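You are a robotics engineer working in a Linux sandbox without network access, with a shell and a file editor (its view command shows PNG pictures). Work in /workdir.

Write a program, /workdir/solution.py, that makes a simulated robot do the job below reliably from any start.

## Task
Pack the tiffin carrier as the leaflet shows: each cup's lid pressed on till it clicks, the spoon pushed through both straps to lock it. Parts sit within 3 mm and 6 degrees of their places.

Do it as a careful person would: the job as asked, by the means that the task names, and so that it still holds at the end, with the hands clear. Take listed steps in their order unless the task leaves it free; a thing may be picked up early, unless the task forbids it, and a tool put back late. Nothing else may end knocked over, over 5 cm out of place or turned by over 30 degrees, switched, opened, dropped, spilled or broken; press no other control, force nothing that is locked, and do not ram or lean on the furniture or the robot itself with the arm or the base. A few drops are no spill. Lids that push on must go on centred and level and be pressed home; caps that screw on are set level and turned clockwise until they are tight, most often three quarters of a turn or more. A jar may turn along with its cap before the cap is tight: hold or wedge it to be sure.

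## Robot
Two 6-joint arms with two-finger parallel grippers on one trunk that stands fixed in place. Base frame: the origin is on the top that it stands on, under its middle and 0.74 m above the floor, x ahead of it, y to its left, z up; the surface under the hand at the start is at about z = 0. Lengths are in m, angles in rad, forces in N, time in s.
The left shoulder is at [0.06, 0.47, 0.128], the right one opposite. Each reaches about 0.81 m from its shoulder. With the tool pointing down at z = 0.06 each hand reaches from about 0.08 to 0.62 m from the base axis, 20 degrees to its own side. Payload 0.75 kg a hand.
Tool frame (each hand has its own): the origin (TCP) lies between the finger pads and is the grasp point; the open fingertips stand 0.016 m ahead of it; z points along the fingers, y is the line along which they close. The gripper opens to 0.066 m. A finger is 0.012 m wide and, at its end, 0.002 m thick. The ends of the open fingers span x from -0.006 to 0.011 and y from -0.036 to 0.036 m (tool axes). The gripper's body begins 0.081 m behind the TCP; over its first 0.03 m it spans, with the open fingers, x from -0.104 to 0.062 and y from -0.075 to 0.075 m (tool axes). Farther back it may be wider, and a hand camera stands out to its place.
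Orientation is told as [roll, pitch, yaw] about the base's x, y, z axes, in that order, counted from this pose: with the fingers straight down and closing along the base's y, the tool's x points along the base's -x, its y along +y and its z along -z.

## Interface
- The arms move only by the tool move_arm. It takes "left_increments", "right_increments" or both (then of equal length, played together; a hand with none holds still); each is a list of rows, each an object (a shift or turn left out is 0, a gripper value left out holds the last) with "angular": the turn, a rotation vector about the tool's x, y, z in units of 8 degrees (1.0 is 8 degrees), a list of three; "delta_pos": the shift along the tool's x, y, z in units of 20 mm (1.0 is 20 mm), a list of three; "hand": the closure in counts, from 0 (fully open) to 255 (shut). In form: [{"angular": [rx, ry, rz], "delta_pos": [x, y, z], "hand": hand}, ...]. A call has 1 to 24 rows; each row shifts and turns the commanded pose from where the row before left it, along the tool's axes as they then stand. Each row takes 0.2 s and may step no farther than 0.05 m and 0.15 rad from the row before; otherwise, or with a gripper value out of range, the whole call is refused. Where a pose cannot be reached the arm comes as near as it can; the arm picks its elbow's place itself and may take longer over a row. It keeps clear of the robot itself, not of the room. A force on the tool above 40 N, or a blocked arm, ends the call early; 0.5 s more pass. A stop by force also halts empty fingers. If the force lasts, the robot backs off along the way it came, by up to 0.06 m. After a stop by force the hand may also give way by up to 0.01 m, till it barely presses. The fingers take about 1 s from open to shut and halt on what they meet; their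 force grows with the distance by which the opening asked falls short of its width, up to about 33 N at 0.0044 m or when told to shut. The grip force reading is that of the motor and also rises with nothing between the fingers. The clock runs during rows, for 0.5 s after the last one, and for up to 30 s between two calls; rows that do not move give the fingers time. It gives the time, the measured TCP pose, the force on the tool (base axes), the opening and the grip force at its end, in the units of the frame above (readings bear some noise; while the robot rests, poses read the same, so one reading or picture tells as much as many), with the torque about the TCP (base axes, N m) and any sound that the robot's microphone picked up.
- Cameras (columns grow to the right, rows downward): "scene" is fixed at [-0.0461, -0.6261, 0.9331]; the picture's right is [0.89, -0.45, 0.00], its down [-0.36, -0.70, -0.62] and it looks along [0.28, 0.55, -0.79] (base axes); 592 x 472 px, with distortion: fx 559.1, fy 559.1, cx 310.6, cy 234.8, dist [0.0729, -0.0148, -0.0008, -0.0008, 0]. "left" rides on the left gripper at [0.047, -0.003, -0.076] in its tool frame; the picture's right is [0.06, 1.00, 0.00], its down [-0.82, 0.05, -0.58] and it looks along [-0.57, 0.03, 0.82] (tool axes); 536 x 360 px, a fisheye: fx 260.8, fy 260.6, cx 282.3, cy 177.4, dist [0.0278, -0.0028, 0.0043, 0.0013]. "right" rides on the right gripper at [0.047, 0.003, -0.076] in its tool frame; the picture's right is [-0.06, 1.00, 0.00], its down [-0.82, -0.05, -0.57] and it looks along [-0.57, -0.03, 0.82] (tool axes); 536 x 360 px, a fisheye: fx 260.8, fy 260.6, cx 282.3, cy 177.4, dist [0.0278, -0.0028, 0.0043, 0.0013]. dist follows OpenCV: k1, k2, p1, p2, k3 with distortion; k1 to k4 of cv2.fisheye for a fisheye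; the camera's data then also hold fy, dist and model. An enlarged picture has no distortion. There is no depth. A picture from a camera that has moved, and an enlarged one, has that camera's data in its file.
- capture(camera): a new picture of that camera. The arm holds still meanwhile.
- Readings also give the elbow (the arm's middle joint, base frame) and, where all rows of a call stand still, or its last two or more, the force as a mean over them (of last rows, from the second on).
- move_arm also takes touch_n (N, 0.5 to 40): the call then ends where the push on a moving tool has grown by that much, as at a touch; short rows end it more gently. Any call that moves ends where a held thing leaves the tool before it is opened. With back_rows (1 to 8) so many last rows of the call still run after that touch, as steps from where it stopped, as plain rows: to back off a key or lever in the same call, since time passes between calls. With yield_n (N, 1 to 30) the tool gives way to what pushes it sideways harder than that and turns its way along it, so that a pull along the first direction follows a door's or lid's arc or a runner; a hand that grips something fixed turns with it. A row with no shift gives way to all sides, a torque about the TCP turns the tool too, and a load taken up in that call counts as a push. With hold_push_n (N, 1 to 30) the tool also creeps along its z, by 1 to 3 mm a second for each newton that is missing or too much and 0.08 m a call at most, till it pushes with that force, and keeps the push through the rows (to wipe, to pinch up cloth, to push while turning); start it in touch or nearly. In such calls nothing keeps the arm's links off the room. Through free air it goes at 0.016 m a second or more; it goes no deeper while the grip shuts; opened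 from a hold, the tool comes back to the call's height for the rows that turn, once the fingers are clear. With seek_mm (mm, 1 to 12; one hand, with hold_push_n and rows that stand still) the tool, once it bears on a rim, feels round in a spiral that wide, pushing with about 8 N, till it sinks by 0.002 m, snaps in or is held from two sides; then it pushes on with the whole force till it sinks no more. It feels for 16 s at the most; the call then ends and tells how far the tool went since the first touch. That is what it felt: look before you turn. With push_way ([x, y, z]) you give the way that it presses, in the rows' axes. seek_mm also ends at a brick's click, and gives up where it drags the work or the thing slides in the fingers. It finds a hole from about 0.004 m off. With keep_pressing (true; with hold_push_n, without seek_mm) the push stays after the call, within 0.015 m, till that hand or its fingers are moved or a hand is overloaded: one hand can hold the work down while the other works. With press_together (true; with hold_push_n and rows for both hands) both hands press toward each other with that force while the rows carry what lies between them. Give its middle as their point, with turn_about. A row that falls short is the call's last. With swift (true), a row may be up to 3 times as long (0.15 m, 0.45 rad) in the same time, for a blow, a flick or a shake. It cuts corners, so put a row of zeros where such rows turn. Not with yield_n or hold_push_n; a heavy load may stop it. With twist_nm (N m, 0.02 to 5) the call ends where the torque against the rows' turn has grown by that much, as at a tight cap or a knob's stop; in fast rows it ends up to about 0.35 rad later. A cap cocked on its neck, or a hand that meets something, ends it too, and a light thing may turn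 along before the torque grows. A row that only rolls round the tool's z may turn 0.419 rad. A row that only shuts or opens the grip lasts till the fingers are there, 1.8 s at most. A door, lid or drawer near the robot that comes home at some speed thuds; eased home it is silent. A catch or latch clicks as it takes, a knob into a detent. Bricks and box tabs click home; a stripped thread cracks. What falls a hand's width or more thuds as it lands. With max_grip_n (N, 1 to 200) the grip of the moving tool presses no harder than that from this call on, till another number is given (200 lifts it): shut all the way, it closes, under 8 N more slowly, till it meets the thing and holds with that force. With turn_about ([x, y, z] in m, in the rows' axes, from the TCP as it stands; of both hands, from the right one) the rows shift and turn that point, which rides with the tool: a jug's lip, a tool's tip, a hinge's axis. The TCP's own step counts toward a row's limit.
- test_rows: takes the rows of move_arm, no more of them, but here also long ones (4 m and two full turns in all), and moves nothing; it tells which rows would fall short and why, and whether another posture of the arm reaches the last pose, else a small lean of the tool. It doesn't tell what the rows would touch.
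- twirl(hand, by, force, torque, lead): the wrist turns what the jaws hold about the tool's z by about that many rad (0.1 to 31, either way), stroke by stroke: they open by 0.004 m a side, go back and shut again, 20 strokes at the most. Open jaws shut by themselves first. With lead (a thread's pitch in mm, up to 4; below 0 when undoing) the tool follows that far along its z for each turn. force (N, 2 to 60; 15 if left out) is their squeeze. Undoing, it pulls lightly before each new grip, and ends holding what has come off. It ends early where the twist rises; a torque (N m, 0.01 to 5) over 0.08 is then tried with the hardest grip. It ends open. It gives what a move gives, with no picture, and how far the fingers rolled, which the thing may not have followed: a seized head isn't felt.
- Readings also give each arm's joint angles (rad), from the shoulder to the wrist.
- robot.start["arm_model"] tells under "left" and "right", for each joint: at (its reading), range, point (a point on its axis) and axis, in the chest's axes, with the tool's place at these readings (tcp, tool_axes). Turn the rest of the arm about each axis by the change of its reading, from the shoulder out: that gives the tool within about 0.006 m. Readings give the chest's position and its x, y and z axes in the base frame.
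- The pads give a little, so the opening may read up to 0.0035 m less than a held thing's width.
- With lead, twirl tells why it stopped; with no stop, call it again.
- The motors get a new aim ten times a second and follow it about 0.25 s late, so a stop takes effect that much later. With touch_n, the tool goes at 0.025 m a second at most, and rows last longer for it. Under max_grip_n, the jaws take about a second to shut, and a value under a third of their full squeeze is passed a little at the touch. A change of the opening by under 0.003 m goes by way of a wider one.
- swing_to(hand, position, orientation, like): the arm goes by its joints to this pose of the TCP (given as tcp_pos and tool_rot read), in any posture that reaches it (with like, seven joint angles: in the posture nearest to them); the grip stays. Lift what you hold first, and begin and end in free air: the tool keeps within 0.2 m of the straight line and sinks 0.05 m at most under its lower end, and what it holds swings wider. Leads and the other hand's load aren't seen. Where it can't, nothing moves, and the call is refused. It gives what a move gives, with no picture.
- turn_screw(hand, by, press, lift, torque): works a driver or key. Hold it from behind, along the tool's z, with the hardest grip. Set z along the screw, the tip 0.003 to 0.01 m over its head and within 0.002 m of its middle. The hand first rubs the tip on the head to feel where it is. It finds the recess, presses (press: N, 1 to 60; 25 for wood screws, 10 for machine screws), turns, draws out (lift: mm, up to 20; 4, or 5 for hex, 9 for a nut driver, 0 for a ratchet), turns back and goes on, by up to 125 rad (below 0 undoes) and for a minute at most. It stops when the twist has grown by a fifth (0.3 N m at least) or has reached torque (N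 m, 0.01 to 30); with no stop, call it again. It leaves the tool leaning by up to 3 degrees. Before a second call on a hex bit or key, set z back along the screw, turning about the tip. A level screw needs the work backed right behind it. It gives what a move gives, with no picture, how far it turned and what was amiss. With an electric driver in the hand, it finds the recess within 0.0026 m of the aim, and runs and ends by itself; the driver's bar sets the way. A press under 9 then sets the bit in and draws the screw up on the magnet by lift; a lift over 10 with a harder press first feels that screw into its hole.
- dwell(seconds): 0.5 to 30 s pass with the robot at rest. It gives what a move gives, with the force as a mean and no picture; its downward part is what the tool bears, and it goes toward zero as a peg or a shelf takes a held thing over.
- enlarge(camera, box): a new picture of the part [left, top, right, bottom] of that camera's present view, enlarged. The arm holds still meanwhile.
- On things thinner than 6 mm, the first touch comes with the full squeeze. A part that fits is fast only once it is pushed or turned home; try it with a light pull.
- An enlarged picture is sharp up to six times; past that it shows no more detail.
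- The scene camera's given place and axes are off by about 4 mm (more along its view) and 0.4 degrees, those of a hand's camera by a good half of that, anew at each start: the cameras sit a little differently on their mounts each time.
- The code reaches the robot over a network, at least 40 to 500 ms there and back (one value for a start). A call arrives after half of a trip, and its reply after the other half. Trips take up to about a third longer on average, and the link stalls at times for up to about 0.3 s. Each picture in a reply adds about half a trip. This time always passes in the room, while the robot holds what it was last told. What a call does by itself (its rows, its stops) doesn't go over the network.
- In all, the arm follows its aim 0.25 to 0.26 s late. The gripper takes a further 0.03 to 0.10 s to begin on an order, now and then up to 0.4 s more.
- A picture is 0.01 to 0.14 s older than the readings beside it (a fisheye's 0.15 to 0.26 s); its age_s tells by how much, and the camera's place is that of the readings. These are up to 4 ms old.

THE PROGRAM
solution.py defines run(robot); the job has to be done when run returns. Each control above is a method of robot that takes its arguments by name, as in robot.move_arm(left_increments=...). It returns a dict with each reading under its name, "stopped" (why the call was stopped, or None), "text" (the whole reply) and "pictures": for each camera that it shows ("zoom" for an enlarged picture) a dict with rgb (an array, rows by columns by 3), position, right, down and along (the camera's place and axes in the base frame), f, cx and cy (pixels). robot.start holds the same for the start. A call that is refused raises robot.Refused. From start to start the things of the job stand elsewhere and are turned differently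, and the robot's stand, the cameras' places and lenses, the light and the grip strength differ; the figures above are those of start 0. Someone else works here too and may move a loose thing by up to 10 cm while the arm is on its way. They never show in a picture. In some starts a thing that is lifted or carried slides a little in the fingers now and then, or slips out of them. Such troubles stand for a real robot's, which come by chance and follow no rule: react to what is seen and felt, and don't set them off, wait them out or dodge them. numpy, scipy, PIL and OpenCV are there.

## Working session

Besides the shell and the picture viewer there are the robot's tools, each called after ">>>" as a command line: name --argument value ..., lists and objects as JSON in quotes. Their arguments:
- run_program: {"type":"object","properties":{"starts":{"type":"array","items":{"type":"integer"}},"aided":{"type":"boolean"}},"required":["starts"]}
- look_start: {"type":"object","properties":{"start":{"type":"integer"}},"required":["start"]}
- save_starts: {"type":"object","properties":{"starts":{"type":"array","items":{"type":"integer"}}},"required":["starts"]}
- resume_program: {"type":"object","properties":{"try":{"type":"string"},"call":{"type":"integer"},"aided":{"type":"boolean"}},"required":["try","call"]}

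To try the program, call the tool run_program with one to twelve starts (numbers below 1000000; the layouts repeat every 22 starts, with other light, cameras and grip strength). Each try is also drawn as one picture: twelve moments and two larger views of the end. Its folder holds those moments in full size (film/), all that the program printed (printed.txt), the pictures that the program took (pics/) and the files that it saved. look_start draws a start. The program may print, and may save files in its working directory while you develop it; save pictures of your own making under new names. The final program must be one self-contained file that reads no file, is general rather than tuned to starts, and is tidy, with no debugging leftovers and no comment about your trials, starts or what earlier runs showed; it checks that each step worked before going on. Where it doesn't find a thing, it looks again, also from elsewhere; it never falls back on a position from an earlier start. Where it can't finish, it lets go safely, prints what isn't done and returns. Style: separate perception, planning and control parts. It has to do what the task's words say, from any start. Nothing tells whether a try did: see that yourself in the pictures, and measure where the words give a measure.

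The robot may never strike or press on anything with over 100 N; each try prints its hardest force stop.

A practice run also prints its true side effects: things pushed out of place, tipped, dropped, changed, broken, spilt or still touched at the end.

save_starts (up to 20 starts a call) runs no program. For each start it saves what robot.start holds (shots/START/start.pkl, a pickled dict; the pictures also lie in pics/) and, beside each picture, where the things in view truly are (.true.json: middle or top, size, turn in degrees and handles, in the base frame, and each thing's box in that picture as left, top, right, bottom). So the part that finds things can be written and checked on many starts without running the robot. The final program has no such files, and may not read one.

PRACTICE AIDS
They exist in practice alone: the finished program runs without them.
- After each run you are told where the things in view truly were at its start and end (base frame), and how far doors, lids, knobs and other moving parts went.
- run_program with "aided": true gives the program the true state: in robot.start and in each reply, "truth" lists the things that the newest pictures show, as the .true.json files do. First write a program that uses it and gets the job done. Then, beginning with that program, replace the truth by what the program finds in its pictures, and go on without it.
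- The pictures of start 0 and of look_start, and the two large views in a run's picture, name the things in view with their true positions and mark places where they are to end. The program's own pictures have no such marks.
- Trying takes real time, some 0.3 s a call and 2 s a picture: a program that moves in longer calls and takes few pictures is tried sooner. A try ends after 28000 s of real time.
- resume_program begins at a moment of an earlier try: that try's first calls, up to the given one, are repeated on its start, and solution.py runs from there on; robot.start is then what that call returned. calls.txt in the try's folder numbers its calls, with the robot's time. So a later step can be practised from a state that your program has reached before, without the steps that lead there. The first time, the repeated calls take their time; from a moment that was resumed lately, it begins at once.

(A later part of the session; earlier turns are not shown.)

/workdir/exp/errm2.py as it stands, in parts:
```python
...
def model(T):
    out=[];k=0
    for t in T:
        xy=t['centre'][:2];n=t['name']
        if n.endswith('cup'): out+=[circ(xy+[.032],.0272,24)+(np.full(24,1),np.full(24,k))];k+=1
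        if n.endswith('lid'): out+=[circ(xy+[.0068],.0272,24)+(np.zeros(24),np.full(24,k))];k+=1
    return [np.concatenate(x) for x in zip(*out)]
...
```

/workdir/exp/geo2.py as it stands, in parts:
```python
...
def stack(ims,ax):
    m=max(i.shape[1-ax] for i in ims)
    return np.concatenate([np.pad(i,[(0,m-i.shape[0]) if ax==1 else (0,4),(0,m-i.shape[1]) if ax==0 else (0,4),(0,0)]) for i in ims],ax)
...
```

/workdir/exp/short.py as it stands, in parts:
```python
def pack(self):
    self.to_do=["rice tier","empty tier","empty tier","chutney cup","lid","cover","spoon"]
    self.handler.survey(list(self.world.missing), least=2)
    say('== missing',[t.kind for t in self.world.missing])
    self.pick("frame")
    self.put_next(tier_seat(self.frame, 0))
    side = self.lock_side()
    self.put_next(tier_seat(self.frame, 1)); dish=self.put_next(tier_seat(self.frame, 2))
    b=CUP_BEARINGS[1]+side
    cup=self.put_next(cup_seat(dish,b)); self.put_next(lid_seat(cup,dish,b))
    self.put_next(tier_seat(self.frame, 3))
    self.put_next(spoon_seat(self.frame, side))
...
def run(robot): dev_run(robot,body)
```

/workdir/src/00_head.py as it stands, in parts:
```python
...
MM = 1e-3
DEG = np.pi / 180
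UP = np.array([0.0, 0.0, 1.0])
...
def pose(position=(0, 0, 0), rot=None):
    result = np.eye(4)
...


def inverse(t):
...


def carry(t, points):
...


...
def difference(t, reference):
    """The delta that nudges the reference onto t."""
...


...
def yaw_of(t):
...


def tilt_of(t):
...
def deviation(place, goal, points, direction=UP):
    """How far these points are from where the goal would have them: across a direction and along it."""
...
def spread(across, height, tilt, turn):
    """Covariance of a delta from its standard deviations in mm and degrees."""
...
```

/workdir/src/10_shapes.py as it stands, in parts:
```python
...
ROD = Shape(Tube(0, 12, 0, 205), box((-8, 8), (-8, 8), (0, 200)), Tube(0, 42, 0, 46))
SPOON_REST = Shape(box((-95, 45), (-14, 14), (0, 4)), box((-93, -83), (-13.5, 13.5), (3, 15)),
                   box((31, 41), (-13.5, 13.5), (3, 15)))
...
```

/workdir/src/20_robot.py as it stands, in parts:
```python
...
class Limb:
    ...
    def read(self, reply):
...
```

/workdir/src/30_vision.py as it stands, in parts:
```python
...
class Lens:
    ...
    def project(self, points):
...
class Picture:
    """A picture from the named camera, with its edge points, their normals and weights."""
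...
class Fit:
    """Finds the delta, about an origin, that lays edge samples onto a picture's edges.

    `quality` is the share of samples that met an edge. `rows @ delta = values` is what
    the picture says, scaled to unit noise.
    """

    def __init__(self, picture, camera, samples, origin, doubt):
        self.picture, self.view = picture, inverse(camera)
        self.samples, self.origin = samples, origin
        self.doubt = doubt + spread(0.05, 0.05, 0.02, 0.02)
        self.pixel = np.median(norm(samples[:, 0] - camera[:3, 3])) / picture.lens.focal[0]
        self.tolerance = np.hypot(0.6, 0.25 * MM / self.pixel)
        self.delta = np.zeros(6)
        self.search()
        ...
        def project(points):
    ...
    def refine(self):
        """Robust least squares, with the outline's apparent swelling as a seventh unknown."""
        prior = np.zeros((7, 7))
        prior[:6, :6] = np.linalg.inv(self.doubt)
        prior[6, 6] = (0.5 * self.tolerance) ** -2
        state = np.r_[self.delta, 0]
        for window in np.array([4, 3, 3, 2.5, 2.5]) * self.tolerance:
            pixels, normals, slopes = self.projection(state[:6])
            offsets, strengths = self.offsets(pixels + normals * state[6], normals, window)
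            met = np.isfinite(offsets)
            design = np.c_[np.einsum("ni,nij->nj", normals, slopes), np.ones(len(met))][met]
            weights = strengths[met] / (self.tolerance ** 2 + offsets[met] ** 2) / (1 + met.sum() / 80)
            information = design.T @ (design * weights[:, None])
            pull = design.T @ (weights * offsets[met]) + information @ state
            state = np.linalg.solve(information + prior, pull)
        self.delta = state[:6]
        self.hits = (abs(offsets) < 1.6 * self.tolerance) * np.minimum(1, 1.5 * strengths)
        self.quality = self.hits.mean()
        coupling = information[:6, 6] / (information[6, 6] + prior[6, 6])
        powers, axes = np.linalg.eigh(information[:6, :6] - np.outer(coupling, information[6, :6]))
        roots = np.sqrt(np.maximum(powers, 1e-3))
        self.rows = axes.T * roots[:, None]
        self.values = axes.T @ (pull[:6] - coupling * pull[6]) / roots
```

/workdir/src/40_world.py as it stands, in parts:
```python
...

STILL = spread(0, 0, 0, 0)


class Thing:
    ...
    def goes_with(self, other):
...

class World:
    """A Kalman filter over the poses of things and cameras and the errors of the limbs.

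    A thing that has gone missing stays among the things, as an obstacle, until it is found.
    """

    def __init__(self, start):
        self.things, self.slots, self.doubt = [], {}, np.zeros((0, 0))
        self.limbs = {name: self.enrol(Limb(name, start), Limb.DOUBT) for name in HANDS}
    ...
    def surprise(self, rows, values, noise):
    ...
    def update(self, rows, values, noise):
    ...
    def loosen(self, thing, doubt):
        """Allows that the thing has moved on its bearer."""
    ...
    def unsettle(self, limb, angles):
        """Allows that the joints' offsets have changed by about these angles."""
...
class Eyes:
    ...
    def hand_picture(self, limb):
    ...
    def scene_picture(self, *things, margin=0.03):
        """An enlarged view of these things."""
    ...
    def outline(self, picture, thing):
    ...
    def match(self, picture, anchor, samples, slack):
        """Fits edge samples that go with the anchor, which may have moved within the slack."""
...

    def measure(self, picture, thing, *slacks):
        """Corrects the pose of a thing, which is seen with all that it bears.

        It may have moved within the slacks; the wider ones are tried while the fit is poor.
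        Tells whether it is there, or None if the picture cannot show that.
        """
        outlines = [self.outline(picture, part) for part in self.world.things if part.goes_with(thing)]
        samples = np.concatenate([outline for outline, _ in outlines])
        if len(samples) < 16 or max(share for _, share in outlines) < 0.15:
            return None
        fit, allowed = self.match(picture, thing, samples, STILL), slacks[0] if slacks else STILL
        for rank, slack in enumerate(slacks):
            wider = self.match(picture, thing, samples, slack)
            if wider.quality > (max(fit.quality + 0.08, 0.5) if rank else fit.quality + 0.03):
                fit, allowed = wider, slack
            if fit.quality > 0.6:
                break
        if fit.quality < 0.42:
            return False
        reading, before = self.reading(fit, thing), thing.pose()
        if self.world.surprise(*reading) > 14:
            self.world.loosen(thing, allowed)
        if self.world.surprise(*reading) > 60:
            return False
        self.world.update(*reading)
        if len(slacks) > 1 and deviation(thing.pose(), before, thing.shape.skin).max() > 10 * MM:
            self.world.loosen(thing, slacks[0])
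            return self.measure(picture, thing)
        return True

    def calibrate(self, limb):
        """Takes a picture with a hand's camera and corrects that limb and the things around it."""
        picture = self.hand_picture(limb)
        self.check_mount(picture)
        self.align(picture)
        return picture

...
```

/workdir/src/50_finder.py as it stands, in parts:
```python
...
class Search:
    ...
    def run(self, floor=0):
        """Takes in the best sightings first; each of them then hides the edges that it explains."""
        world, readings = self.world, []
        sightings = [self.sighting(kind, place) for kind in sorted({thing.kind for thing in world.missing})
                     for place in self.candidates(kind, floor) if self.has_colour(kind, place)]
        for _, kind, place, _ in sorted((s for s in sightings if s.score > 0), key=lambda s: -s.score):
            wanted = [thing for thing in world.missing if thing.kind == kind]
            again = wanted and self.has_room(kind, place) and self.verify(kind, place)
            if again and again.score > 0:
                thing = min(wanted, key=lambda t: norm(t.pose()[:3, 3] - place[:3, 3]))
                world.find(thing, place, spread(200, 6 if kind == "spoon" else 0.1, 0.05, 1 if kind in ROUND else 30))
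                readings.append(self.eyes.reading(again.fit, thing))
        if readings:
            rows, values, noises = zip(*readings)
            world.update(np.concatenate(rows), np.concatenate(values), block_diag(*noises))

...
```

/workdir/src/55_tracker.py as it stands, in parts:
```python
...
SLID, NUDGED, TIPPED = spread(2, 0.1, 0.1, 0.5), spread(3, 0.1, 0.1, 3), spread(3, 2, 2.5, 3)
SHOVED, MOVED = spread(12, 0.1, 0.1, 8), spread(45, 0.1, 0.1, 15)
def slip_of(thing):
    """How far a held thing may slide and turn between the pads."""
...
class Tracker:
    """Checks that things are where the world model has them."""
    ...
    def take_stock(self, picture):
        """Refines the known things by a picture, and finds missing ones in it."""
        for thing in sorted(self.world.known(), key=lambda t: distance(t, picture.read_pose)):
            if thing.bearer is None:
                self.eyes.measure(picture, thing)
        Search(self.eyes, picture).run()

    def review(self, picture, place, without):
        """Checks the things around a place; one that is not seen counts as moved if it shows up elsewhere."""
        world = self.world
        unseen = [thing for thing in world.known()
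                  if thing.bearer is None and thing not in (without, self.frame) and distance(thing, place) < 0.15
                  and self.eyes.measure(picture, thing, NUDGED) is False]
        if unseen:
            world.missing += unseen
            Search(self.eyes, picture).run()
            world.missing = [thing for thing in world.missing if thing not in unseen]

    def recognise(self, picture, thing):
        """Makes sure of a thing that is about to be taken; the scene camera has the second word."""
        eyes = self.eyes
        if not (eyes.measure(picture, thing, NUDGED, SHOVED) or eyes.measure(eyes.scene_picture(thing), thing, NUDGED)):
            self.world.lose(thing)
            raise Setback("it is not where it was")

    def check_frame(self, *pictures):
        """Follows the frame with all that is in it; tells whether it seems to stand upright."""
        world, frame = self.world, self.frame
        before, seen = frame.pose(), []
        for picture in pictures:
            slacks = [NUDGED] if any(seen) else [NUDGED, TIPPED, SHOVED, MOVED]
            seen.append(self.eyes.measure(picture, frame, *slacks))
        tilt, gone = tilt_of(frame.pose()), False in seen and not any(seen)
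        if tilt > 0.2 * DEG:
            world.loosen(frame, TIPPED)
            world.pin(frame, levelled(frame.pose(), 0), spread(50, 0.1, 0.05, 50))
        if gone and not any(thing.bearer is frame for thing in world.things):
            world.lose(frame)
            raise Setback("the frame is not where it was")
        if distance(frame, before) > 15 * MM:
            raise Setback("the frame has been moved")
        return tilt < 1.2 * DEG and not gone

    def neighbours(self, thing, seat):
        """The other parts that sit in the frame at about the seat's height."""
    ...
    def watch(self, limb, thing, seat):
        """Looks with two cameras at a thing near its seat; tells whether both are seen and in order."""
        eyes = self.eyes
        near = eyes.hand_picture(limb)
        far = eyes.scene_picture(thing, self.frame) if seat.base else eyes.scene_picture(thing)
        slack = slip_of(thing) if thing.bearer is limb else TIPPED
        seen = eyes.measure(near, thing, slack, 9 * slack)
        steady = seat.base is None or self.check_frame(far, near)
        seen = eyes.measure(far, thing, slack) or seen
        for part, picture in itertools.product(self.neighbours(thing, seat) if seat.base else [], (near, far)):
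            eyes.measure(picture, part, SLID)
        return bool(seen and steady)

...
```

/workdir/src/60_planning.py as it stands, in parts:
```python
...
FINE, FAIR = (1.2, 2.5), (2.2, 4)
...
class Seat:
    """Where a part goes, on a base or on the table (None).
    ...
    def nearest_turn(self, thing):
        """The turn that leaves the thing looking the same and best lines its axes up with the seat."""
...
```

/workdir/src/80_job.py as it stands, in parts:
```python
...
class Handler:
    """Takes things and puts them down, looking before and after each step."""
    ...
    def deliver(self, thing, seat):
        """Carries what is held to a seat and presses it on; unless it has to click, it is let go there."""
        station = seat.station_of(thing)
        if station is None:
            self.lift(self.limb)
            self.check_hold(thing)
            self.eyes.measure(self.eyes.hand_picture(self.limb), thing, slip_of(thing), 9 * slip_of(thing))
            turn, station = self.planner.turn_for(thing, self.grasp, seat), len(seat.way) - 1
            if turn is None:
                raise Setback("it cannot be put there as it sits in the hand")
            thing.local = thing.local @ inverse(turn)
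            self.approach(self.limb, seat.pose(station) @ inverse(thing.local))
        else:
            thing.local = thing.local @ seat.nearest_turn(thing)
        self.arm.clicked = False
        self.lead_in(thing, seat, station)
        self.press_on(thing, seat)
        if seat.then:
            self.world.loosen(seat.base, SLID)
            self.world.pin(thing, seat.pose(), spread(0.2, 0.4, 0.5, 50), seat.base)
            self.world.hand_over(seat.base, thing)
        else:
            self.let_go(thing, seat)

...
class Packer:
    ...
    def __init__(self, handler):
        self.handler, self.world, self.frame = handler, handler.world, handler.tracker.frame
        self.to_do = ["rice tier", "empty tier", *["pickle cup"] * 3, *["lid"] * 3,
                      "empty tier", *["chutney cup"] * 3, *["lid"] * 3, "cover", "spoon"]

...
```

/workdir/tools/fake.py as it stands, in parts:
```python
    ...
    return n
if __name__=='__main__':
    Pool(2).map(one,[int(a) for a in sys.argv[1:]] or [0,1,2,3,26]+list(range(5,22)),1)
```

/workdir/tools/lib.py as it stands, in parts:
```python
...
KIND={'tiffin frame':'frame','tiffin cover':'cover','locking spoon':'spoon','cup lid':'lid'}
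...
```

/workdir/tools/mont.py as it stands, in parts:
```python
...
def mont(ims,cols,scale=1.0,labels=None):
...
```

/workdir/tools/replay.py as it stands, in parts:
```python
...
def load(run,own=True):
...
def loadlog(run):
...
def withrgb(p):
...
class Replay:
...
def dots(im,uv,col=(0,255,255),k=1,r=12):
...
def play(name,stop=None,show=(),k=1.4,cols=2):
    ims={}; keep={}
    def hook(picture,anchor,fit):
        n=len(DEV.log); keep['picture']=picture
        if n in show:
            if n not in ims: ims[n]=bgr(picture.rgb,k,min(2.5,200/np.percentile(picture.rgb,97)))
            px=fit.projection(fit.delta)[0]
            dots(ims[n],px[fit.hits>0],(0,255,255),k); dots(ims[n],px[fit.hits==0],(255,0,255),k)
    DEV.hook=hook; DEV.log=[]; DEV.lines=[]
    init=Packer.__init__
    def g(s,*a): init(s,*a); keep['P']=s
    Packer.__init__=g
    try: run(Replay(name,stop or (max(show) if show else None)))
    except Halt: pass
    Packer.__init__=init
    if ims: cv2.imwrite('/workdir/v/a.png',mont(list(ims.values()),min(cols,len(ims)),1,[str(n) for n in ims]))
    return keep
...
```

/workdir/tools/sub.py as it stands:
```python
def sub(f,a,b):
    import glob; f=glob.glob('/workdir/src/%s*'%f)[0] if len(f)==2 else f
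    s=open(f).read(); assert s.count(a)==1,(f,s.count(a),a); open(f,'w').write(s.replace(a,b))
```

```bash
cd /workdir && export OMP_NUM_THREADS=1 OPENBLAS_NUM_THREADS=1 && sed -i 's/Packer.__init__/Handler.__init__/g' tools/replay.py && awk '$1>=489 && $1<=506' runs/013_start12/dev.txt | cut -c1-175 | grep -v "rice\|empty\|chutney\| lid"; awk '$1>=604' runs/013_start12/dev.txt | grep " AT "| cut -c1-120
```

```text
490   668    see left spoon True n 265 q 92 sur 0 [ 0.4  0.1 -1.8] [ 1.   1.4 -0.1] err [-0.2 -5.2 -6.8] yaw -0.8 tilt 6.8/4
490   668    see left spoon True n 265 q 92 sur 0 [ 0.4  0.1 -1.8] [ 1.   1.4 -0.1] err [-0.2 -5.2 -6.8] yaw -0.8 tilt 6.8/4
490   668    see scene frame True n 830 q 72/73 sur 1 [0.2 0.1 0. ] [ 0. -0. -0.] err [ 3.7 -3.3 -0.2] yaw -0.2 tilt 0.1/0
490   668    see left frame True n 259 q 48/50 sur 2 [0.2 0.5 0.5] [ 0.1 -0.1  0.1] err [ 3.7 -3.3 -0.2] yaw -0.1 tilt 0.1/0
490   668    see scene spoon True n 110 q 46/97 sur 55 [3.1 1.5 7.6] [ 3.2 -2.6  0.4] err [ 2.9 -3.7 -0.2] yaw -0.3 tilt 2.8/4
490   668    see left cover True n 130 q 58/58 sur 2 [0.3 0.8 0.3] [ 0.1 -0.1  0.2] err [ 1.8 -6.5  0.1] yaw -0.3 tilt 0.3/0
490   668    see scene cover True n 307 q 73/73 sur 3 [ 0.2 -0.2 -0. ] [0.1 0.  0. ] err [ 1.9 -6.6  0.1] yaw -0.3 tilt 0.4/0
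490   668   AT spoon True [178.3  -0.5  54.4] [ 2.  -1.5  0.9]  tip [-87.1   2.3 236.2]
491   672   mv l [-73 260 196] miss [-0.   0.1  0.7] dq [-3.  -4.3  1.1  3.3 -2.1 -5.9] F [-0.6, 0.9, -2.9]
493   672    see left spoon True n 204 q 76/82 sur 39 [-2.3 -1.1 -5.3] [-2.3  0.9 -0.3] err [ 1.7 -4.  -4.9] yaw -0.5 tilt 3.2/2
493   672    see scene frame True n 856 q 71/71 sur 0 [0.1 0.  0. ] [ 0. -0. -0.] err [ 3.8 -3.2 -0.2] yaw -0.2 tilt 0.1/0
493   672    see left frame True n 200 q 48/63 sur 13 [ 0.5 -2.5 -0.1] [ 0.1 -0.1 -0.1] err [ 3.7 -3.3 -0.2] yaw -0.1 tilt 0.1/0
493   672    see scene spoon True n 99 q 88/95 sur 29 [1.4 0.7 5. ] [ 3.1 -0.8  0.2] err [ 3.3 -2.4 -0.6] yaw -0.1 tilt 0.8/2
493   672    see left cover True n 39 q 56/51 sur 4 [0.1 0.3 0.1] [ 0.1 -0.  -0.1] err [ 2.  -6.1 -0. ] yaw -0.4 tilt 0.4/0
493   672    see scene cover True n 314 q 76/76 sur 3 [ 0.1 -0.3 -0.1] [ 0.1  0.  -0. ] err [ 2.1 -6.2 -0. ] yaw -0.4 tilt 0.4/0
493   672   AT spoon True [185.5  -0.9   0.1] [-0.4 -0.1 -0. ]  tip [-94.8   0.9 184.9]
494   675   mv l [-50 264 197] miss [0.1 0.1 0.5] dq [ 0.6  1.1 -2.5 -0.7  3.8  0.4] F [0.4, -0.8, -2.5]
496   675    see left spoon True n 200 q 81/84 sur 31 [-1.8 -0.7 -3.4] [-3.1  0.4 -0.3] err [ 1.8 -3.5 -3.7] yaw -0.5 tilt 3.1/2
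496   675    see scene frame True n 899 q 72/73 sur 0 [0.1 0.1 0. ] [ 0.  0. -0.] err [ 3.7 -3.3 -0.2] yaw -0.1 tilt 0.1/0
496   675    see left frame True n 206 q 52/67 sur 9 [ 0.5 -1.3 -0.1] [ 0.  -0.   0.8] err [ 3.7 -3.4 -0.2] yaw -0.1 tilt 0.1/0
496   675    see scene spoon True n 114 q 85/94 sur 29 [1.8 0.7 3.4] [ 3.2 -0.4  0.2] err [ 3.6 -2.3 -0.8] yaw -0.2 tilt 0.6/2
496   675    see left cover True n 56 q 57/62 sur 3 [0. 0. 0.] [ 0.  -0.  -0.4] err [ 2.1 -6.  -0.1] yaw -0.5 tilt 0.4/0
496   675    see scene cover True n 331 q 74/74 sur 2 [ 0.2 -0.1 -0. ] [ 0.1  0.  -0. ] err [ 2.2 -6.1 -0.1] yaw -0.5 tilt 0.5/0
496   675   AT spoon True [162.9  -0.8   0.1] [-0.3  0.1 -0.2]  tip [-72.2   0.4 185. ]
497   678   mv l [-39 265 197] miss [ 0.6 -0.1  0.7] dq [ 0.1 -1.3 -1.3  2.8  1.9 -2.3] F [0.8, 3.8, -5.4]
499   678    see left spoon True n 194 q 84/85 sur 4 [-1.3 -0.5  0.5] [ 0.3 -0.1 -0.3] err [ 2.6 -3.1  0.1] yaw -0.2 tilt 0.3/3
499   678    see scene frame True n 926 q 71/71 sur 0 [-0.   0.1  0. ] [0. 0. 0.] err [ 3.8 -3.2 -0.2] yaw -0.1 tilt 0.1/0
499   678    see left frame True n 199 q 52/58 sur 12 [ 0.6 -0.8 -0.1] [ 0.  -0.   1.2] err [ 3.7 -3.2 -0.2] yaw 0.0 tilt 0.1/0
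499   678    see scene spoon True n 110 q 95/95 sur 2 [ 0.3  0.  -0.2] [0.  0.1 0.1] err [ 2.8 -2.8 -0.2] yaw -0.2 tilt 0.4/3
499   678    see left cover True n 63 q 52/57 sur 3 [ 0.2  0.6 -0. ] [-0.   0.  -0.4] err [ 2.3 -5.7 -0.2] yaw -0.6 tilt 0.5/0
499   678    see scene cover True n 341 q 75/77 sur 2 [ 0.  -0.1 -0.1] [ 0.1 -0.   0. ] err [ 2.3 -5.8 -0.2] yaw -0.6 tilt 0.5/0
499   678   AT spoon True [152.9   0.2   0.8] [-0.1  0.2 -0.2]  tip [-62.2  -0.6 185.8]
500   681   mv l [-21 268 196] miss [ 0.4 -0.3 -0.3] dq [ 2.3  1.5 -0.2  0.   0.4 -0.2] F [-0.9, -0.9, -3.7]
502   681    see left spoon True n 178 q 81/89 sur 31 [-0.7 -0.1 -4. ] [-4.   1.3  0. ] err [ 1.8 -3.2 -3.8] yaw 0.1 tilt 4.4/3
502   681    see scene frame True n 980 q 71/72 sur 0 [-0.   0.1  0. ] [ 0. -0. -0.] err [ 3.7 -3.2 -0.2] yaw 0.0 tilt 0.1/0
502   681    see left frame True n 210 q 53/64 sur 26 [ 0.2 -0.1 -0. ] [ 0.  -0.   1.6] err [ 3.8 -2.  -0.2] yaw 1.6 tilt 0.1/0
502   681    see scene spoon True n 110 q 92/98 sur 30 [0.8 2.8 2.3] [4.7 0.2 1.9] err [ 2.6 -0.7 -1.6] yaw 2.2 tilt 2.1/3
502   681    see left cover True n 75 q 55/54 sur 3 [0.5 0.4 0.1] [-0.1  0.1 -0.2] err [ 2.7 -4.4 -0.2] yaw 0.9 tilt 0.5/0
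502   681    see scene cover True n 357 q 76/76 sur 5 [-0.1 -1.  -0.1] [ 0.1  0.1 -0.3] err [ 2.8 -4.9 -0.2] yaw 0.7 tilt 0.5/0
502   681   AT spoon True [134.7  -5.1  -2.7] [-1.  -1.2  0.9]  tip [-44.1   6.9 179.3]
503   685   mv l [-38 259 199] miss [ 0.  -1.7  1.6] dq [ 1.5  1.1 -6.1  2.2 -0.3 -2.9] F [0.7, -3.7, 1.2]
505   685    see left spoon True n 191 q 95 sur 0 [-0.   0.  -0.1] [-0.3 -0.   0. ] err [ 2.4 -2.7 -5.2] yaw -0.8 tilt 4.0/4
505   685    see left spoon True n 191 q 95 sur 0 [-0.   0.  -0.1] [-0.3 -0.   0. ] err [ 2.4 -2.7 -5.2] yaw -0.8 tilt 4.0/4
505   685    see scene frame True n 961 q 70/72 sur 4 [-0.4 -0.3  0. ] [ 0.   0.  -0.3] err [ 3.8 -2.6 -0.2] yaw 1.1 tilt 0.1/0
505   685    see left frame True n 220 q 57/59 sur 2 [-0.  -0.1 -0. ] [ 0.1 -0.  -0.1] err [ 3.8 -2.6 -0.2] yaw 1.1 tilt 0.1/0
505   685    see scene spoon True n 111 q 51/96 sur 55 [0.3 3.2 3.6] [ 0.4 -1.7  2. ] err [ 2.9 -0.1 -2.2] yaw 1.2 tilt 2.3/4
505   685    see left cover True n 92 q 47/51 sur 5 [ 1.7 -0.6  0.1] [-0.  -0.1 -0.1] err [ 2.6 -5.2 -0.2] yaw 0.5 tilt 0.5/0
505   685    see scene cover True n 345 q 76/75 sur 2 [ 0.  -0.3 -0.1] [ 0.1  0.1 -0.1] err [ 2.6 -5.4 -0.2] yaw 0.4 tilt 0.5/0
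505   685   AT spoon True [153.2  -0.4  -0.4] [ 0.9 -1.6  2.2]  tip [-62.6   4.9 181. ]
506   688   mv l [-49 259 198] miss [ 0.5 -0.3  0.9] dq [ 0.  -3.5 -0.1  2.6 -1.  -1.1] F [-1.0, -0.5, -0.1]
604   791   AT spoon True [162.3   1.    0.5] [ 0.2  0.6 -0.2]  tip [-71.6  -1.4 186.5]
608   795   AT spoon True [152.4   0.1   0.2] [-0.1  0.   0. ]  tip [-61.7  -0.1 184.9]
611   798   AT spoon True [134.6  -0.6  -0.8] [1.  0.1 0.1]  tip [-44.    0.8 183.8]
614   802   AT spoon True [89.8 -0.1 -0.4] [ 0.9 -0.   0.1]  tip [  0.9   0.3 183.5]
617   806   AT spoon True [44.1 -0.6 -0.8] [ 2.3 -0.3  0.9]  tip [ 46.6   2.4 182.1]
621   811   AT spoon True [30.8  1.1 -0.4] [-7.5  0.1 -0.6]  tip [ 59.9  -2.4 183.2]
626   818   AT spoon True [20.  0. -0.] [6.  0.4 0.1]  tip [ 70.7   0.3 184. ]
629   821   AT spoon True [ 8.3 -0.1 -0.7] [ 0.6 -0.1  0.2]  tip [ 82.3   0.5 182.3]
632   824   AT spoon True [1.3 0.5 0.7] [ 1.3 -0.  -0.2]  tip [ 89.4  -0.9 183.7]
637   831   AT spoon True [-0.  1.  1.] [-0.   1.4 -0.5]  tip [ 90.7  -2.  186.9]
```

```bash
cd /workdir && export OMP_NUM_THREADS=1 OPENBLAS_NUM_THREADS=1 && cat > /tmp/r.py <<'E'
exec(open('/workdir/tools/replay.py').read())
s,log=loadlog('013_start12')
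ims=[];lab=[]
for n in (495,496,501,502):
    p=list(log[n-1][2]['pictures'].values())[0]
    im=cv2.imread(p['file']); 
    if im.shape[1]==536: im=cv2.resize(im[0:270,110:450],None,fx=1.9,fy=1.9,interpolation=cv2.INTER_CUBIC)
    else: im=cv2.resize(im,(646,513))
    ims.append(im); lab.append(str(n))
cv2.imwrite('v/a.png',mont(ims,2,1,lab))
E
python3 /tmp/r.py
```

```text
(no output)
```

View /workdir/v/a.png

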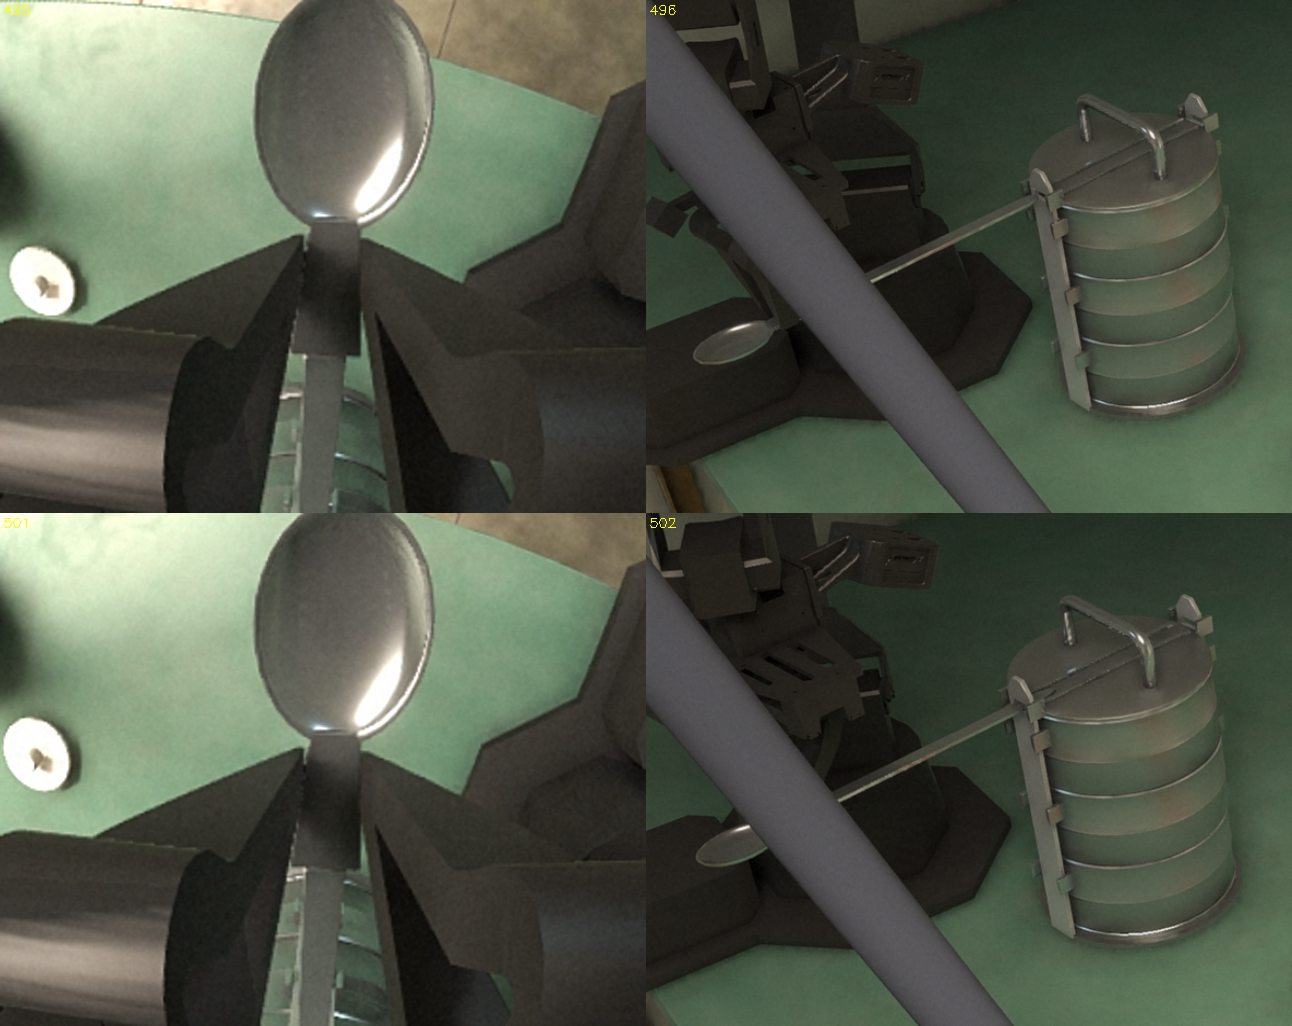

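```bash
cd /workdir && export OMP_NUM_THREADS=1 OPENBLAS_NUM_THREADS=1 && cat > tools/snap.py <<'E'
# snap.py RUN: replays a try with its own program and stores the world model at every picture -> /tmp/snap_RUN.pkl
import sys
exec(open('/workdir/tools/replay.py').read())
name=sys.argv[1]; load(name); S={}; K={}
_i=Handler.__init__
def g(s,*a): _i(s,*a); K['H']=s
Handler.__init__=g
def state():
    w=K['H'].world; items=list(w.slots); ix=lambda x: None if x is None else items.index(x)
    return dict(doubt=w.doubt.astype(np.float64),things=[ix(t) for t in w.things],missing=[ix(t) for t in w.missing],clutter=[(s is ROD,p) for s,p in w.clutter],ground=w.ground.points[w.ground.vertices],
      items=[(x.errors,x.joints,x.opening) if isinstance(x,Limb) else (x.local,ix(x.bearer)) for x in items],seat=K.get('seat'))
_w=Tracker.watch
def w(s,limb,thing,seat):
    items=list(s.world.slots); K['seat']=(items.index(limb),items.index(thing),seat.base and items.index(seat.base),seat.way)
    r=_w(s,limb,thing,seat); K['seat']=None; return r
Tracker.watch=w
class R(Replay):
    def __getattr__(s,n):
        if n in('capture','enlarge') or s.log[s.i-1][0] in('capture','enlarge'): S[s.i]=state()
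        return Replay.__getattr__(s,n)
R.__name__='Replay'
try: run(R(name))
except Halt: pass
pickle.dump(S,open(f'/tmp/snap_{name}.pkl','wb')); print(name,len(S),max(S))
E
cat >> tools/lib.py <<'E'
exec(open('/workdir/tools/replay.py').read())
class Snap:
    """the world of a try after call n, in the present code"""
    def __init__(s,name): s.name=name; s.S=pickle.load(open(f'/tmp/snap_{name}.pkl','rb')); s.R=Replay(name); s.log=s.R.log
    def at(s,n):
        d=s.S[n]; s.R.i=n; H=Handler(s.R); w=H.world; s.items=items=list(w.slots)
        w.doubt=d['doubt'].copy(); w.things=[items[i] for i in d['things']]; w.missing=[items[i] for i in d['missing']]
        w.clutter=[(ROD if r else SPOON_REST,p) for r,p in d['clutter']]; w.ground=ConvexHull(d['ground'])
        for x,v in zip(items,d['items']):
            if isinstance(x,Limb): x.errors,x.joints,x.opening=v
            else: x.local=v[0]; x.bearer=None if v[1] is None else items[v[1]]
        return H
    def picture(s,n):
        (c,p),=s.log[n-1][2]['pictures'].items(); return Picture(withrgb(p),'scene' if c=='zoom' else c)
    def truth(s,n,kind): return [t for t in s.log[n-1][2]['truth'] if KIND.get(t['name'],t['name'])==kind]
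def first(H,kind): return next(t for t in H.world.things if t.kind==kind)
E
time (python3 tools/snap.py 013_start12 & python3 tools/snap.py 013_start3; wait)
cat > /tmp/r.py <<'E'
exec(open('/workdir/tools/lib.py').read())
ims=[];lab=[]
for name,ns in (('013_start3',(349,354)),('013_start12',(451,496))):
  S=Snap(name)
  for n in ns:
    while S.log[n-1][0]!='capture': n-=1
    H=S.at(n+1 if n==495 else n); sp=first(H,'spoon'); pic=S.picture(n); cam=H.world.cameras[pic.camera].pose()
    k=7; X,Y=np.meshgrid(np.arange(30,125,1/k),np.arange(-22,22,1/k)); P=np.stack([X,Y,0*X+.6],-1)*MM
    px=pic.lens.project(carry(inverse(cam)@sp.pose(),P)).astype(np.float32)
    im=cv2.remap(pic.rgb[...,::-1].copy(),px[...,0],px[...,1],cv2.INTER_CUBIC)
    o=sp.shape.skin[sp.shape.skin[:,2]>.4*MM]/MM; dots(im,np.c_[(o[:,0]-30)*k,(o[:,1]+22)*k]); ims.append(im); lab.append(str(n))
cv2.imwrite('v/a.png',mont(ims,2,1,lab))
E
python3 /tmp/r.py
```

```text
lid: it is not where it was
spoon: the arm stopped: stopped in row 18 (right hand): the held thing left the tool; the commanded pose is now the measured one
spoon: it has slipped out of the fingers
spoon: the fingers missed it
spoon: it has been moved
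spoon: the fingers missed it
spoon: the fingers missed it
spoon: the fingers missed it
spoon: the fingers missed it
spoon: the fingers missed it
spoon: the fingers missed it
spoon: the fingers missed it
spoon: it has been moved
spoon: the fingers missed it
spoon: the fingers missed it
spoon: the fingers missed it
spoon: no arm can bring the spoon to its place
Not finished: the spoon could not be brought to its place. Not packed: spoon.
013_start3 320 514
rice tier: it is not where it was
empty tier: it has been moved
empty tier: it has been moved
empty tier: it does not go in
empty tier: it does not go in
spoon: the fingers missed it
spoon: it does not go in
spoon: it does not go in
013_start12 507 637
real	1m10.678s
user	1m58.626s
sys	0m1.005s
```

View /workdir/v/a.png

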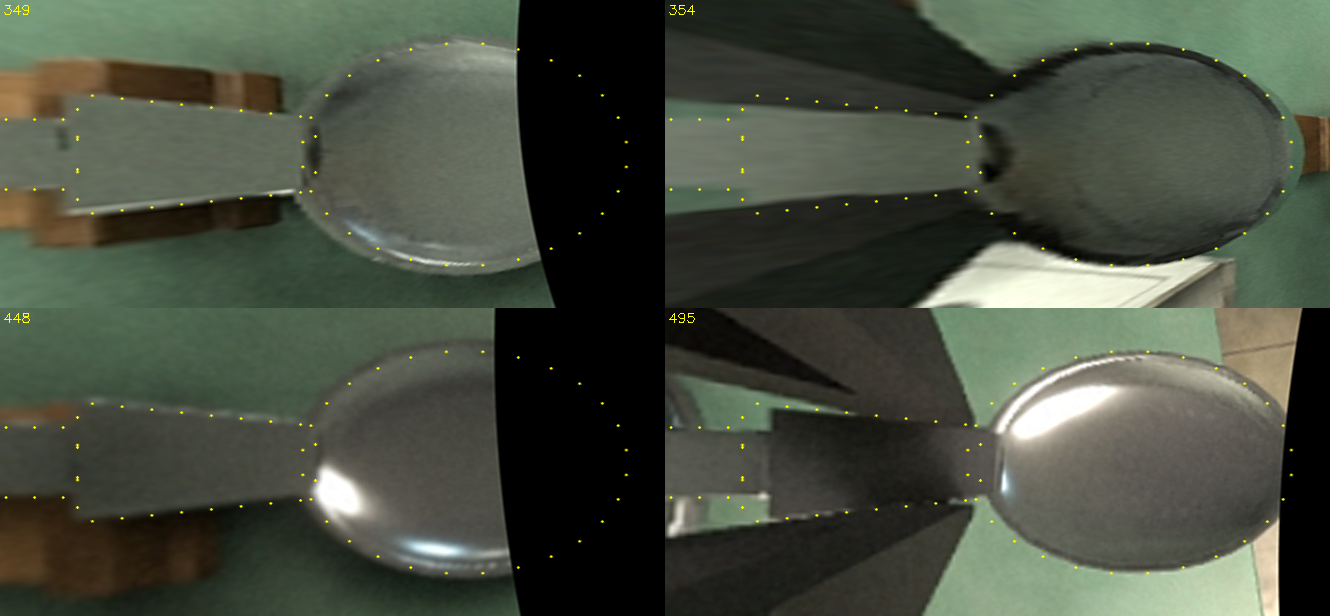

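```bash
cd /workdir && export OMP_NUM_THREADS=1 OPENBLAS_NUM_THREADS=1 && cp -r src /tmp/src_013 && cat > /tmp/e.py <<'E'
import sys; sys.path.insert(0,'/workdir/tools')
from sub import sub
s=open('/workdir/src/40_world.py').read()
a=s.index('    def measure(self'); b=s.index('    def calibrate(self')
s=s[:a]+'''    def best_fit(self, picture, thing, slacks):
        """Fits a thing with all that it bears, trying ever wider slacks while the fit is poor."""
        outlines = [self.outline(picture, part) for part in self.world.things if part.goes_with(thing)]
        samples = np.concatenate([outline for outline, _ in outlines])
        if len(samples) < 16 or max(share for _, share in outlines) < 0.15:
            return None
        best = Match(self.match(picture, thing, samples, STILL), slacks[0] if slacks else STILL)
        for rank, slack in enumerate(slacks):
            fit = self.match(picture, thing, samples, slack)
            if fit.quality > (max(best.fit.quality + 0.08, 0.5) if rank else best.fit.quality + 0.03):
                best = Match(fit, slack)
            if best.fit.quality > 0.6:
                break
        return best

    def accept(self, matches, thing):
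        """Takes in fits if they agree with each other and, within their slack, with the model."""
        world, doubt = self.world, self.world.doubt.copy()
        reading = stacked([self.reading(fit, thing) for fit, _ in matches])
        if world.surprise(*reading) > 6 + 4 * len(matches):
            world.loosen(thing, max((slack for _, slack in matches), key=np.trace))
        if world.surprise(*reading) > 40:
            world.doubt = doubt
            return False
        world.update(*reading)
        return True

    def measure(self, pictures, thing, *slacks):
        """Corrects the pose of a thing, which may have moved within the slacks before the pictures.

        Tells whether it is there, or None if the pictures cannot show that.
        """
        matches = list(filter(None, (self.best_fit(picture, thing, slacks) for picture in pictures)))
        good = sorted((m for m in matches if m.fit.quality > 0.42), key=lambda m: -m.fit.quality)
        before = thing.pose()
        if not (good and (self.accept(good, thing) or self.accept(good[:1], thing))):
            return False if matches else None
        if len(slacks) > 1 and deviation(thing.pose(), before, thing.shape.skin).max() > 10 * MM:
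            self.world.loosen(thing, slacks[0])
            return self.measure(pictures, thing)
        return True

'''+s[b:]
s=s.replace('STILL = spread(0, 0, 0, 0)\n','STILL = spread(0, 0, 0, 0)\nMatch = namedtuple("Match", "fit slack")\n')
s=s.replace('class World:','''def stacked(readings):
    rows, values, noises = zip(*readings)
    return np.concatenate(rows), np.concatenate(values), block_diag(*noises)


class World:''')
open('/workdir/src/40_world.py','w').write(s)
sub('50','''            rows, values, noises = zip(*readings)
            world.update(np.concatenate(rows), np.concatenate(values), block_diag(*noises))''','''            world.update(*stacked(readings))''')
sub('55','self.eyes.measure(picture, thing)\n','self.eyes.measure([picture], thing)\n')
sub('55','and self.eyes.measure(picture, thing, NUDGED)','and self.eyes.measure([picture], thing, NUDGED)')
sub('55','''        if not (eyes.measure(picture, thing, NUDGED, SHOVED) or eyes.measure(eyes.scene_picture(thing), thing, NUDGED)):''','''        if not (eyes.measure([picture], thing, NUDGED, SHOVED)
                or eyes.measure([eyes.scene_picture(thing)], thing, NUDGED)):''')
sub('55','''        before, seen = frame.pose(), []
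        for picture in pictures:
            slacks = [NUDGED] if any(seen) else [NUDGED, TIPPED, SHOVED, MOVED]
            seen.append(self.eyes.measure(picture, frame, *slacks))
        tilt, gone = tilt_of(frame.pose()), False in seen and not any(seen)
''','''        before = frame.pose()
        gone = self.eyes.measure(pictures, frame, NUDGED, TIPPED, SHOVED, MOVED) is False
        tilt = tilt_of(frame.pose())
''')
sub('55','''        near = eyes.hand_picture(limb)
        far = eyes.scene_picture(thing, self.frame) if seat.base else eyes.scene_picture(thing)
        slack = slip_of(thing) if thing.bearer is limb else TIPPED
        seen = eyes.measure(near, thing, slack, 9 * slack)
        steady = seat.base is None or self.check_frame(far, near)
        seen = eyes.measure(far, thing, slack) or seen
        for part, picture in itertools.product(self.neighbours(thing, seat) if seat.base else [], (near, far)):
            eyes.measure(picture, part, SLID)
''','''        shown = [thing, self.frame] if seat.base else [thing]
        pictures = [eyes.hand_picture(limb), eyes.scene_picture(*shown)]
        slack = slip_of(thing) if thing.bearer is limb else TIPPED
        self.world.loosen(thing, slack / 200)
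        seen = eyes.measure(pictures, thing, slack, 9 * slack)
        steady = seat.base is None or self.check_frame(*pictures)
        for part in self.neighbours(thing, seat) if seat.base else []:
            eyes.measure(pictures, part, SLID)
''')
sub('80','self.eyes.measure(self.eyes.hand_picture(self.limb), thing','self.eyes.measure([self.eyes.hand_picture(self.limb)], thing')
sub('30','(1 + met.sum() / 80)','(1 + met.sum() / self.INDEPENDENT)')
sub('30','''    the picture says, scaled to unit noise.
    """
''','''    the picture says, scaled to unit noise; only so many samples count as independent.
    """

    INDEPENDENT = 25
''')
E
python3 /tmp/e.py
cat > exp/w1.py <<'E'
# re-runs the looks of one delivery with the present perception
exec(open('/workdir/tools/lib.py').read())
np.set_printoptions(precision=1)
MID={'frame':101.7,'rice tier':31,'empty tier':31,'pickle cup':16,'chutney cup':16,'lid':10,'cover':25,'spoon':-2.6}
def terr(S,n,t):
    c=carry(t.pose(),UP*MID[t.kind]*MM); ts=S.truth(n,t.kind)
    return min(((c-x['centre'])*1e3 for x in ts),key=norm) if ts else np.full(3,np.nan)
def redo(S,n0,n1):
    H=S.at(n0); w=H.world; li,ti,bi,way=S.S[n0]['seat']; limb,thing=S.items[li],S.items[ti]
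    seat=Seat(bi and S.items[bi],pose(),{0:FINE}); seat.way=way; i=n0; out=[]
    while i<n1:
        name,kw,d=S.log[i]
        if name=='capture':
            if not S.S[i]['seat'] or S.S[i]['items'][ti][1]!=li: break
            S.R.i=i
            try: r=H.tracker.watch(limb,thing,seat)
            except Setback as e: r=str(e)
            i=S.R.i; F=H.tracker.frame; dd=difference(inverse(seat.pose())@thing.pose()@seat.nearest_turn(thing),pose())
            out.append((i,r,dd[:3]*1e3,dd[3:]/DEG,carry(inverse(F.pose())@thing.pose(),[-.119,0,0])*1e3,F.pose()[:3,:3].T@(terr(S,i,thing)-terr(S,i,F)),yaw_of(F.pose())/DEG)); continue
        if name!='enlarge':
            for l in w.limbs.values(): b=l.joints; l.read(d); w.unsettle(l,0.002*np.sqrt(abs(l.joints-b)))
        i+=1
    return out
if __name__=='__main__':
    S=Snap('013_start12'); R=[]
    for k in (80,25,10): Fit.INDEPENDENT=k; R.append(redo(S,488,633))
    for rows in zip(*R):
        if rows[0][0]<545 or rows[0][0]>600: print(rows[0][0],' | '.join('%s r%.0f e%s f%.1f'%(r[4],r[3][0],r[5],r[6]) for r in rows).replace('  ',' '))
E
python3 exp/w1.py
```

```text
490 [-88.1  1.1 236.4] r2 e[-1.9 -0.9 -0.1] f8.8 | [-88.4  2.8 236.8] r1 e[-2.2 -0.4 -0.1] f9.9 | [-89.7 -0. 237.7] r1 e[-3.5 -1.3 0.3] f8.9
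493 [-95.3 -0.1 185.3] r0 e[-0.8 0.2 -0.2] f8.9 | [-95.2  1.2 185.7] r-0 e[-0.7 0.6 0. ] f9.7 | [-96.1 -0. 186.2] r-1 e[-1.6 0.4 0.2] f9.2
496 [-72.8  0.2 184.2] r0 e[-0.6 0.8 -0.9] f8.9 | [-72.8  0.8 184.9] r-0 e[-0.5 0.8 -0.5] f9.5 | [-73.3 -0.2 185.7] r-1 e[-1.  0.6 -0.1] f9.2
499 [-62.4 -0. 184.9] r0 e[-1.2 0.5 -0.5] f9.3 | [-62.3  0.2 185.4] r0 e[-1.  0.6 -0.1] f9.5 | [-62.7 -0.4 185.9] r-0 e[-1.4 0.4 0.1] f9.3
502 [-44.4  0.5 183.2] r0 e[-1.4 0.1 0.1] f9.8 | [-44.2  0.9 183.7] r-0 e[-1.1 0.5 0.5] f9.5 | [-44.4  0.3 183.9] r-0 e[-1.4 0.3 0.6] f9.6
505 [-62.7 -1. 183.8] r0 e[-0.6 0.6 -0.5] f9.7 | [-62.6 -0.5 183.9] r0 e[-0.5 1. -0.2] f9.4 | [-62.5 -1.6 185.4] r1 e[-0.4 0.6 -0. ] f9.6
508 [-72.  -5.2 185.7] r1 e[-0.7 0.8 -0.1] f9.6 | [-72.  -5.2 187.4] r-0 e[-0.8 1.  0.5] f9.4 | [-72.1 -6. 187.8] r-0 e[-0.7 0.7 0.5] f9.6
512 [-69.3 -2.1 185.2] r-0 e[-0.3 2.2 -0.8] f10.5 | [-69.  -5. 187.2] r-0 e[ 0.  1.5 -0.2] f10.0 | [-69.5 -5.6 187. ] r-1 e[-0.3 1. -0.1] f10.4
515 [-72.3  1.2 184.2] r-0 e[ 0.1 2.7 -1.4] f10.4 | [-72.1 -1.5 185.2] r-0 e[ 0.3 2. -1.1] f10.0 | [-72.4 -2.6 186.8] r-1 e[ 0.1 1.3 -0.4] f10.4
519 [-69.5 -4.6 187.4] r0 e[-1.1 1.5 -1.2] f10.4 | [-69.1 -3.4 187.1] r-0 e[-0.4 2.3 -1. ] f10.5 | [-69.5 -4.6 187.7] r-0 e[-0.9 1.4 -0.8] f10.6
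522 [-72.2 -8.6 192.1] r0 e[-1.2 0.4 -0.4] f10.6 | [-71.7 -7.4 191.4] r0 e[-0.7 1.2 -0.4] f10.5 | [-72.1 -8.1 192. ] r-0 e[-1.2 0.7 -0.2] f10.6
525 [-95.4 -1.9 185.6] r0 e[-0.5 0.3 -0.9] f10.5 | [-95.  -1. 185.5] r0 e[-0.1 0.7 -0.8] f10.4 | [-95.3 -1.6 186. ] r-0 e[-0.5 0.2 -0.7] f10.6
528 [-71.5  0.4 183.5] r-0 e[-0.1 1.2 -0.2] f10.5 | [-71.1  1. 183.5] r-0 e[0.2 1.5 0.1] f10.4 | [-71.4  0.5 184. ] r-1 e[-0.2 1.  0.1] f10.6
532 [-61.3  0.9 183.7] r-0 e[-0.1 1.3 -0.9] f10.5 | [-61.3  1.1 184.7] r-0 e[-0.1 1.4 0. ] f10.4 | [-61.8 -0. 185.3] r-1 e[-0.6 0.6 0.3] f10.7
535 [-44.3  0.6 183.1] r-1 e[-0.4 1.1 -1. ] f10.9 | [-43.9  0.7 184.2] r-0 e[-0.  1.4 -0.5] f10.5 | [-44.3 -0.1 184.7] r-1 e[-0.4 0.6 -0.3] f11.0
538 [-62.3 -1.8 184.2] r-1 e[-0.6 0.9 -0.9] f10.9 | [-62.4 -1.6 184.7] r-1 e[-0.7 1.3 -0.3] f10.5 | [-62.3 -2.6 186.1] r-0 e[-0.5 0.5 -0.2] f11.1
542 [-44.1 -0.1 183.9] r-0 e[-0.  1.4 -1. ] f10.9 | [-44.3 -0.6 184.6] r0 e[-0.2 1.6 0.1] f10.5 | [-44.4 -1.3 185.4] r-1 e[-0.2 0.9 0. ] f11.1
601 [-68.6 -6. 187.5] r0 e[ 0.8 1.3 -0.6] f13.5 | [-69.2 -5.8 187.1] r-0 e[ 0.4 1.4 -0.2] f13.3 | [-69.  -6.9 188.3] r-1 e[0.5 0.6 0. ] f13.8
604 [-72.  -0.8 186. ] r0 e[ 0.8 1.1 -0.9] f13.7 | [-72.4 -0.8 186. ] r0 e[ 0.4 1.1 -0.5] f13.4 | [-72.5 -1.1 186.5] r-1 e[ 0.4 0.7 -0.4] f14.0
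608 [-61.8  0.5 183.4] r-0 e[ 1.5 1.4 -1.2] f13.6 | [-62.4  0.3 184.7] r-0 e[0.9 1.1 0.2] f13.4 | [-62.5 -0. 185. ] r-1 e[0.8 0.7 0.2] f13.9
611 [-44.  1.1 183. ] r2 e[ 0.6 1.3 -1. ] f13.6 | [-44.6  1.1 183.7] r1 e[-0.  1.2 -0. ] f13.4 | [-44.8  0.5 183.9] r-1 e[-0.1 0.8 0. ] f13.9
614 [ 0.9  0.6 182.9] r2 e[0.5 1.3 0. ] f13.6 | [ 0.5  1.8 181.1] r1 e[-0.1 1.7 0.2] f13.4 | [ 0.2  1. 182. ] r-0 e[-0.2 1.3 0.4] f13.9
617 [ 45.  0.3 183.2] r1 e[0.2 0.5 0.2] f13.5 | [ 44.8  1.1 183.7] r-2 e[-0.1 0.7 0.6] f13.4 | [ 44.6  0.4 182.8] r0 e[-0.2 0.4 0.5] f13.9
621 [ 58.8 -0.3 180.6] r-3 e[-0.3 0.7 -0.5] f13.6 | [ 58.7 -0.5 181.7] r-3 e[-0.6 0.5 0.2] f13.4 | [ 58.4 -2.1 182.6] r-3 e[-0.8 -0.1 0.4] f13.9
626 [ 69.5  0.2 182.4] r6 e[-0.1 0.1 -0.2] f13.6 | [ 69.5  1.3 182.4] r5 e[-0.2 0.6 0.1] f13.4 | [ 69.2 -0.2 183.2] r5 e[-0.4 0.2 0.3] f13.9
629 [ 81.2 -0. 182.1] r1 e[-0.7 0.1 -0.2] f13.6 | [ 81.5  1.3 181.3] r-0 e[-0.6 0.7 -0.4] f13.4 | [ 81.2 -0.1 181.8] r-1 e[-0.8 0.3 -0.3] f13.9
632 [ 89.3 -0.8 183.3] r0 e[-0.9 -0.3 0.3] f13.6 | [ 89.8  0.7 182.7] r-0 e[-0.5 0.3 0.2] f13.4 | [ 89.3 -0.7 183.1] r-1 e[-0.9 0.  0.2] f13.9
```

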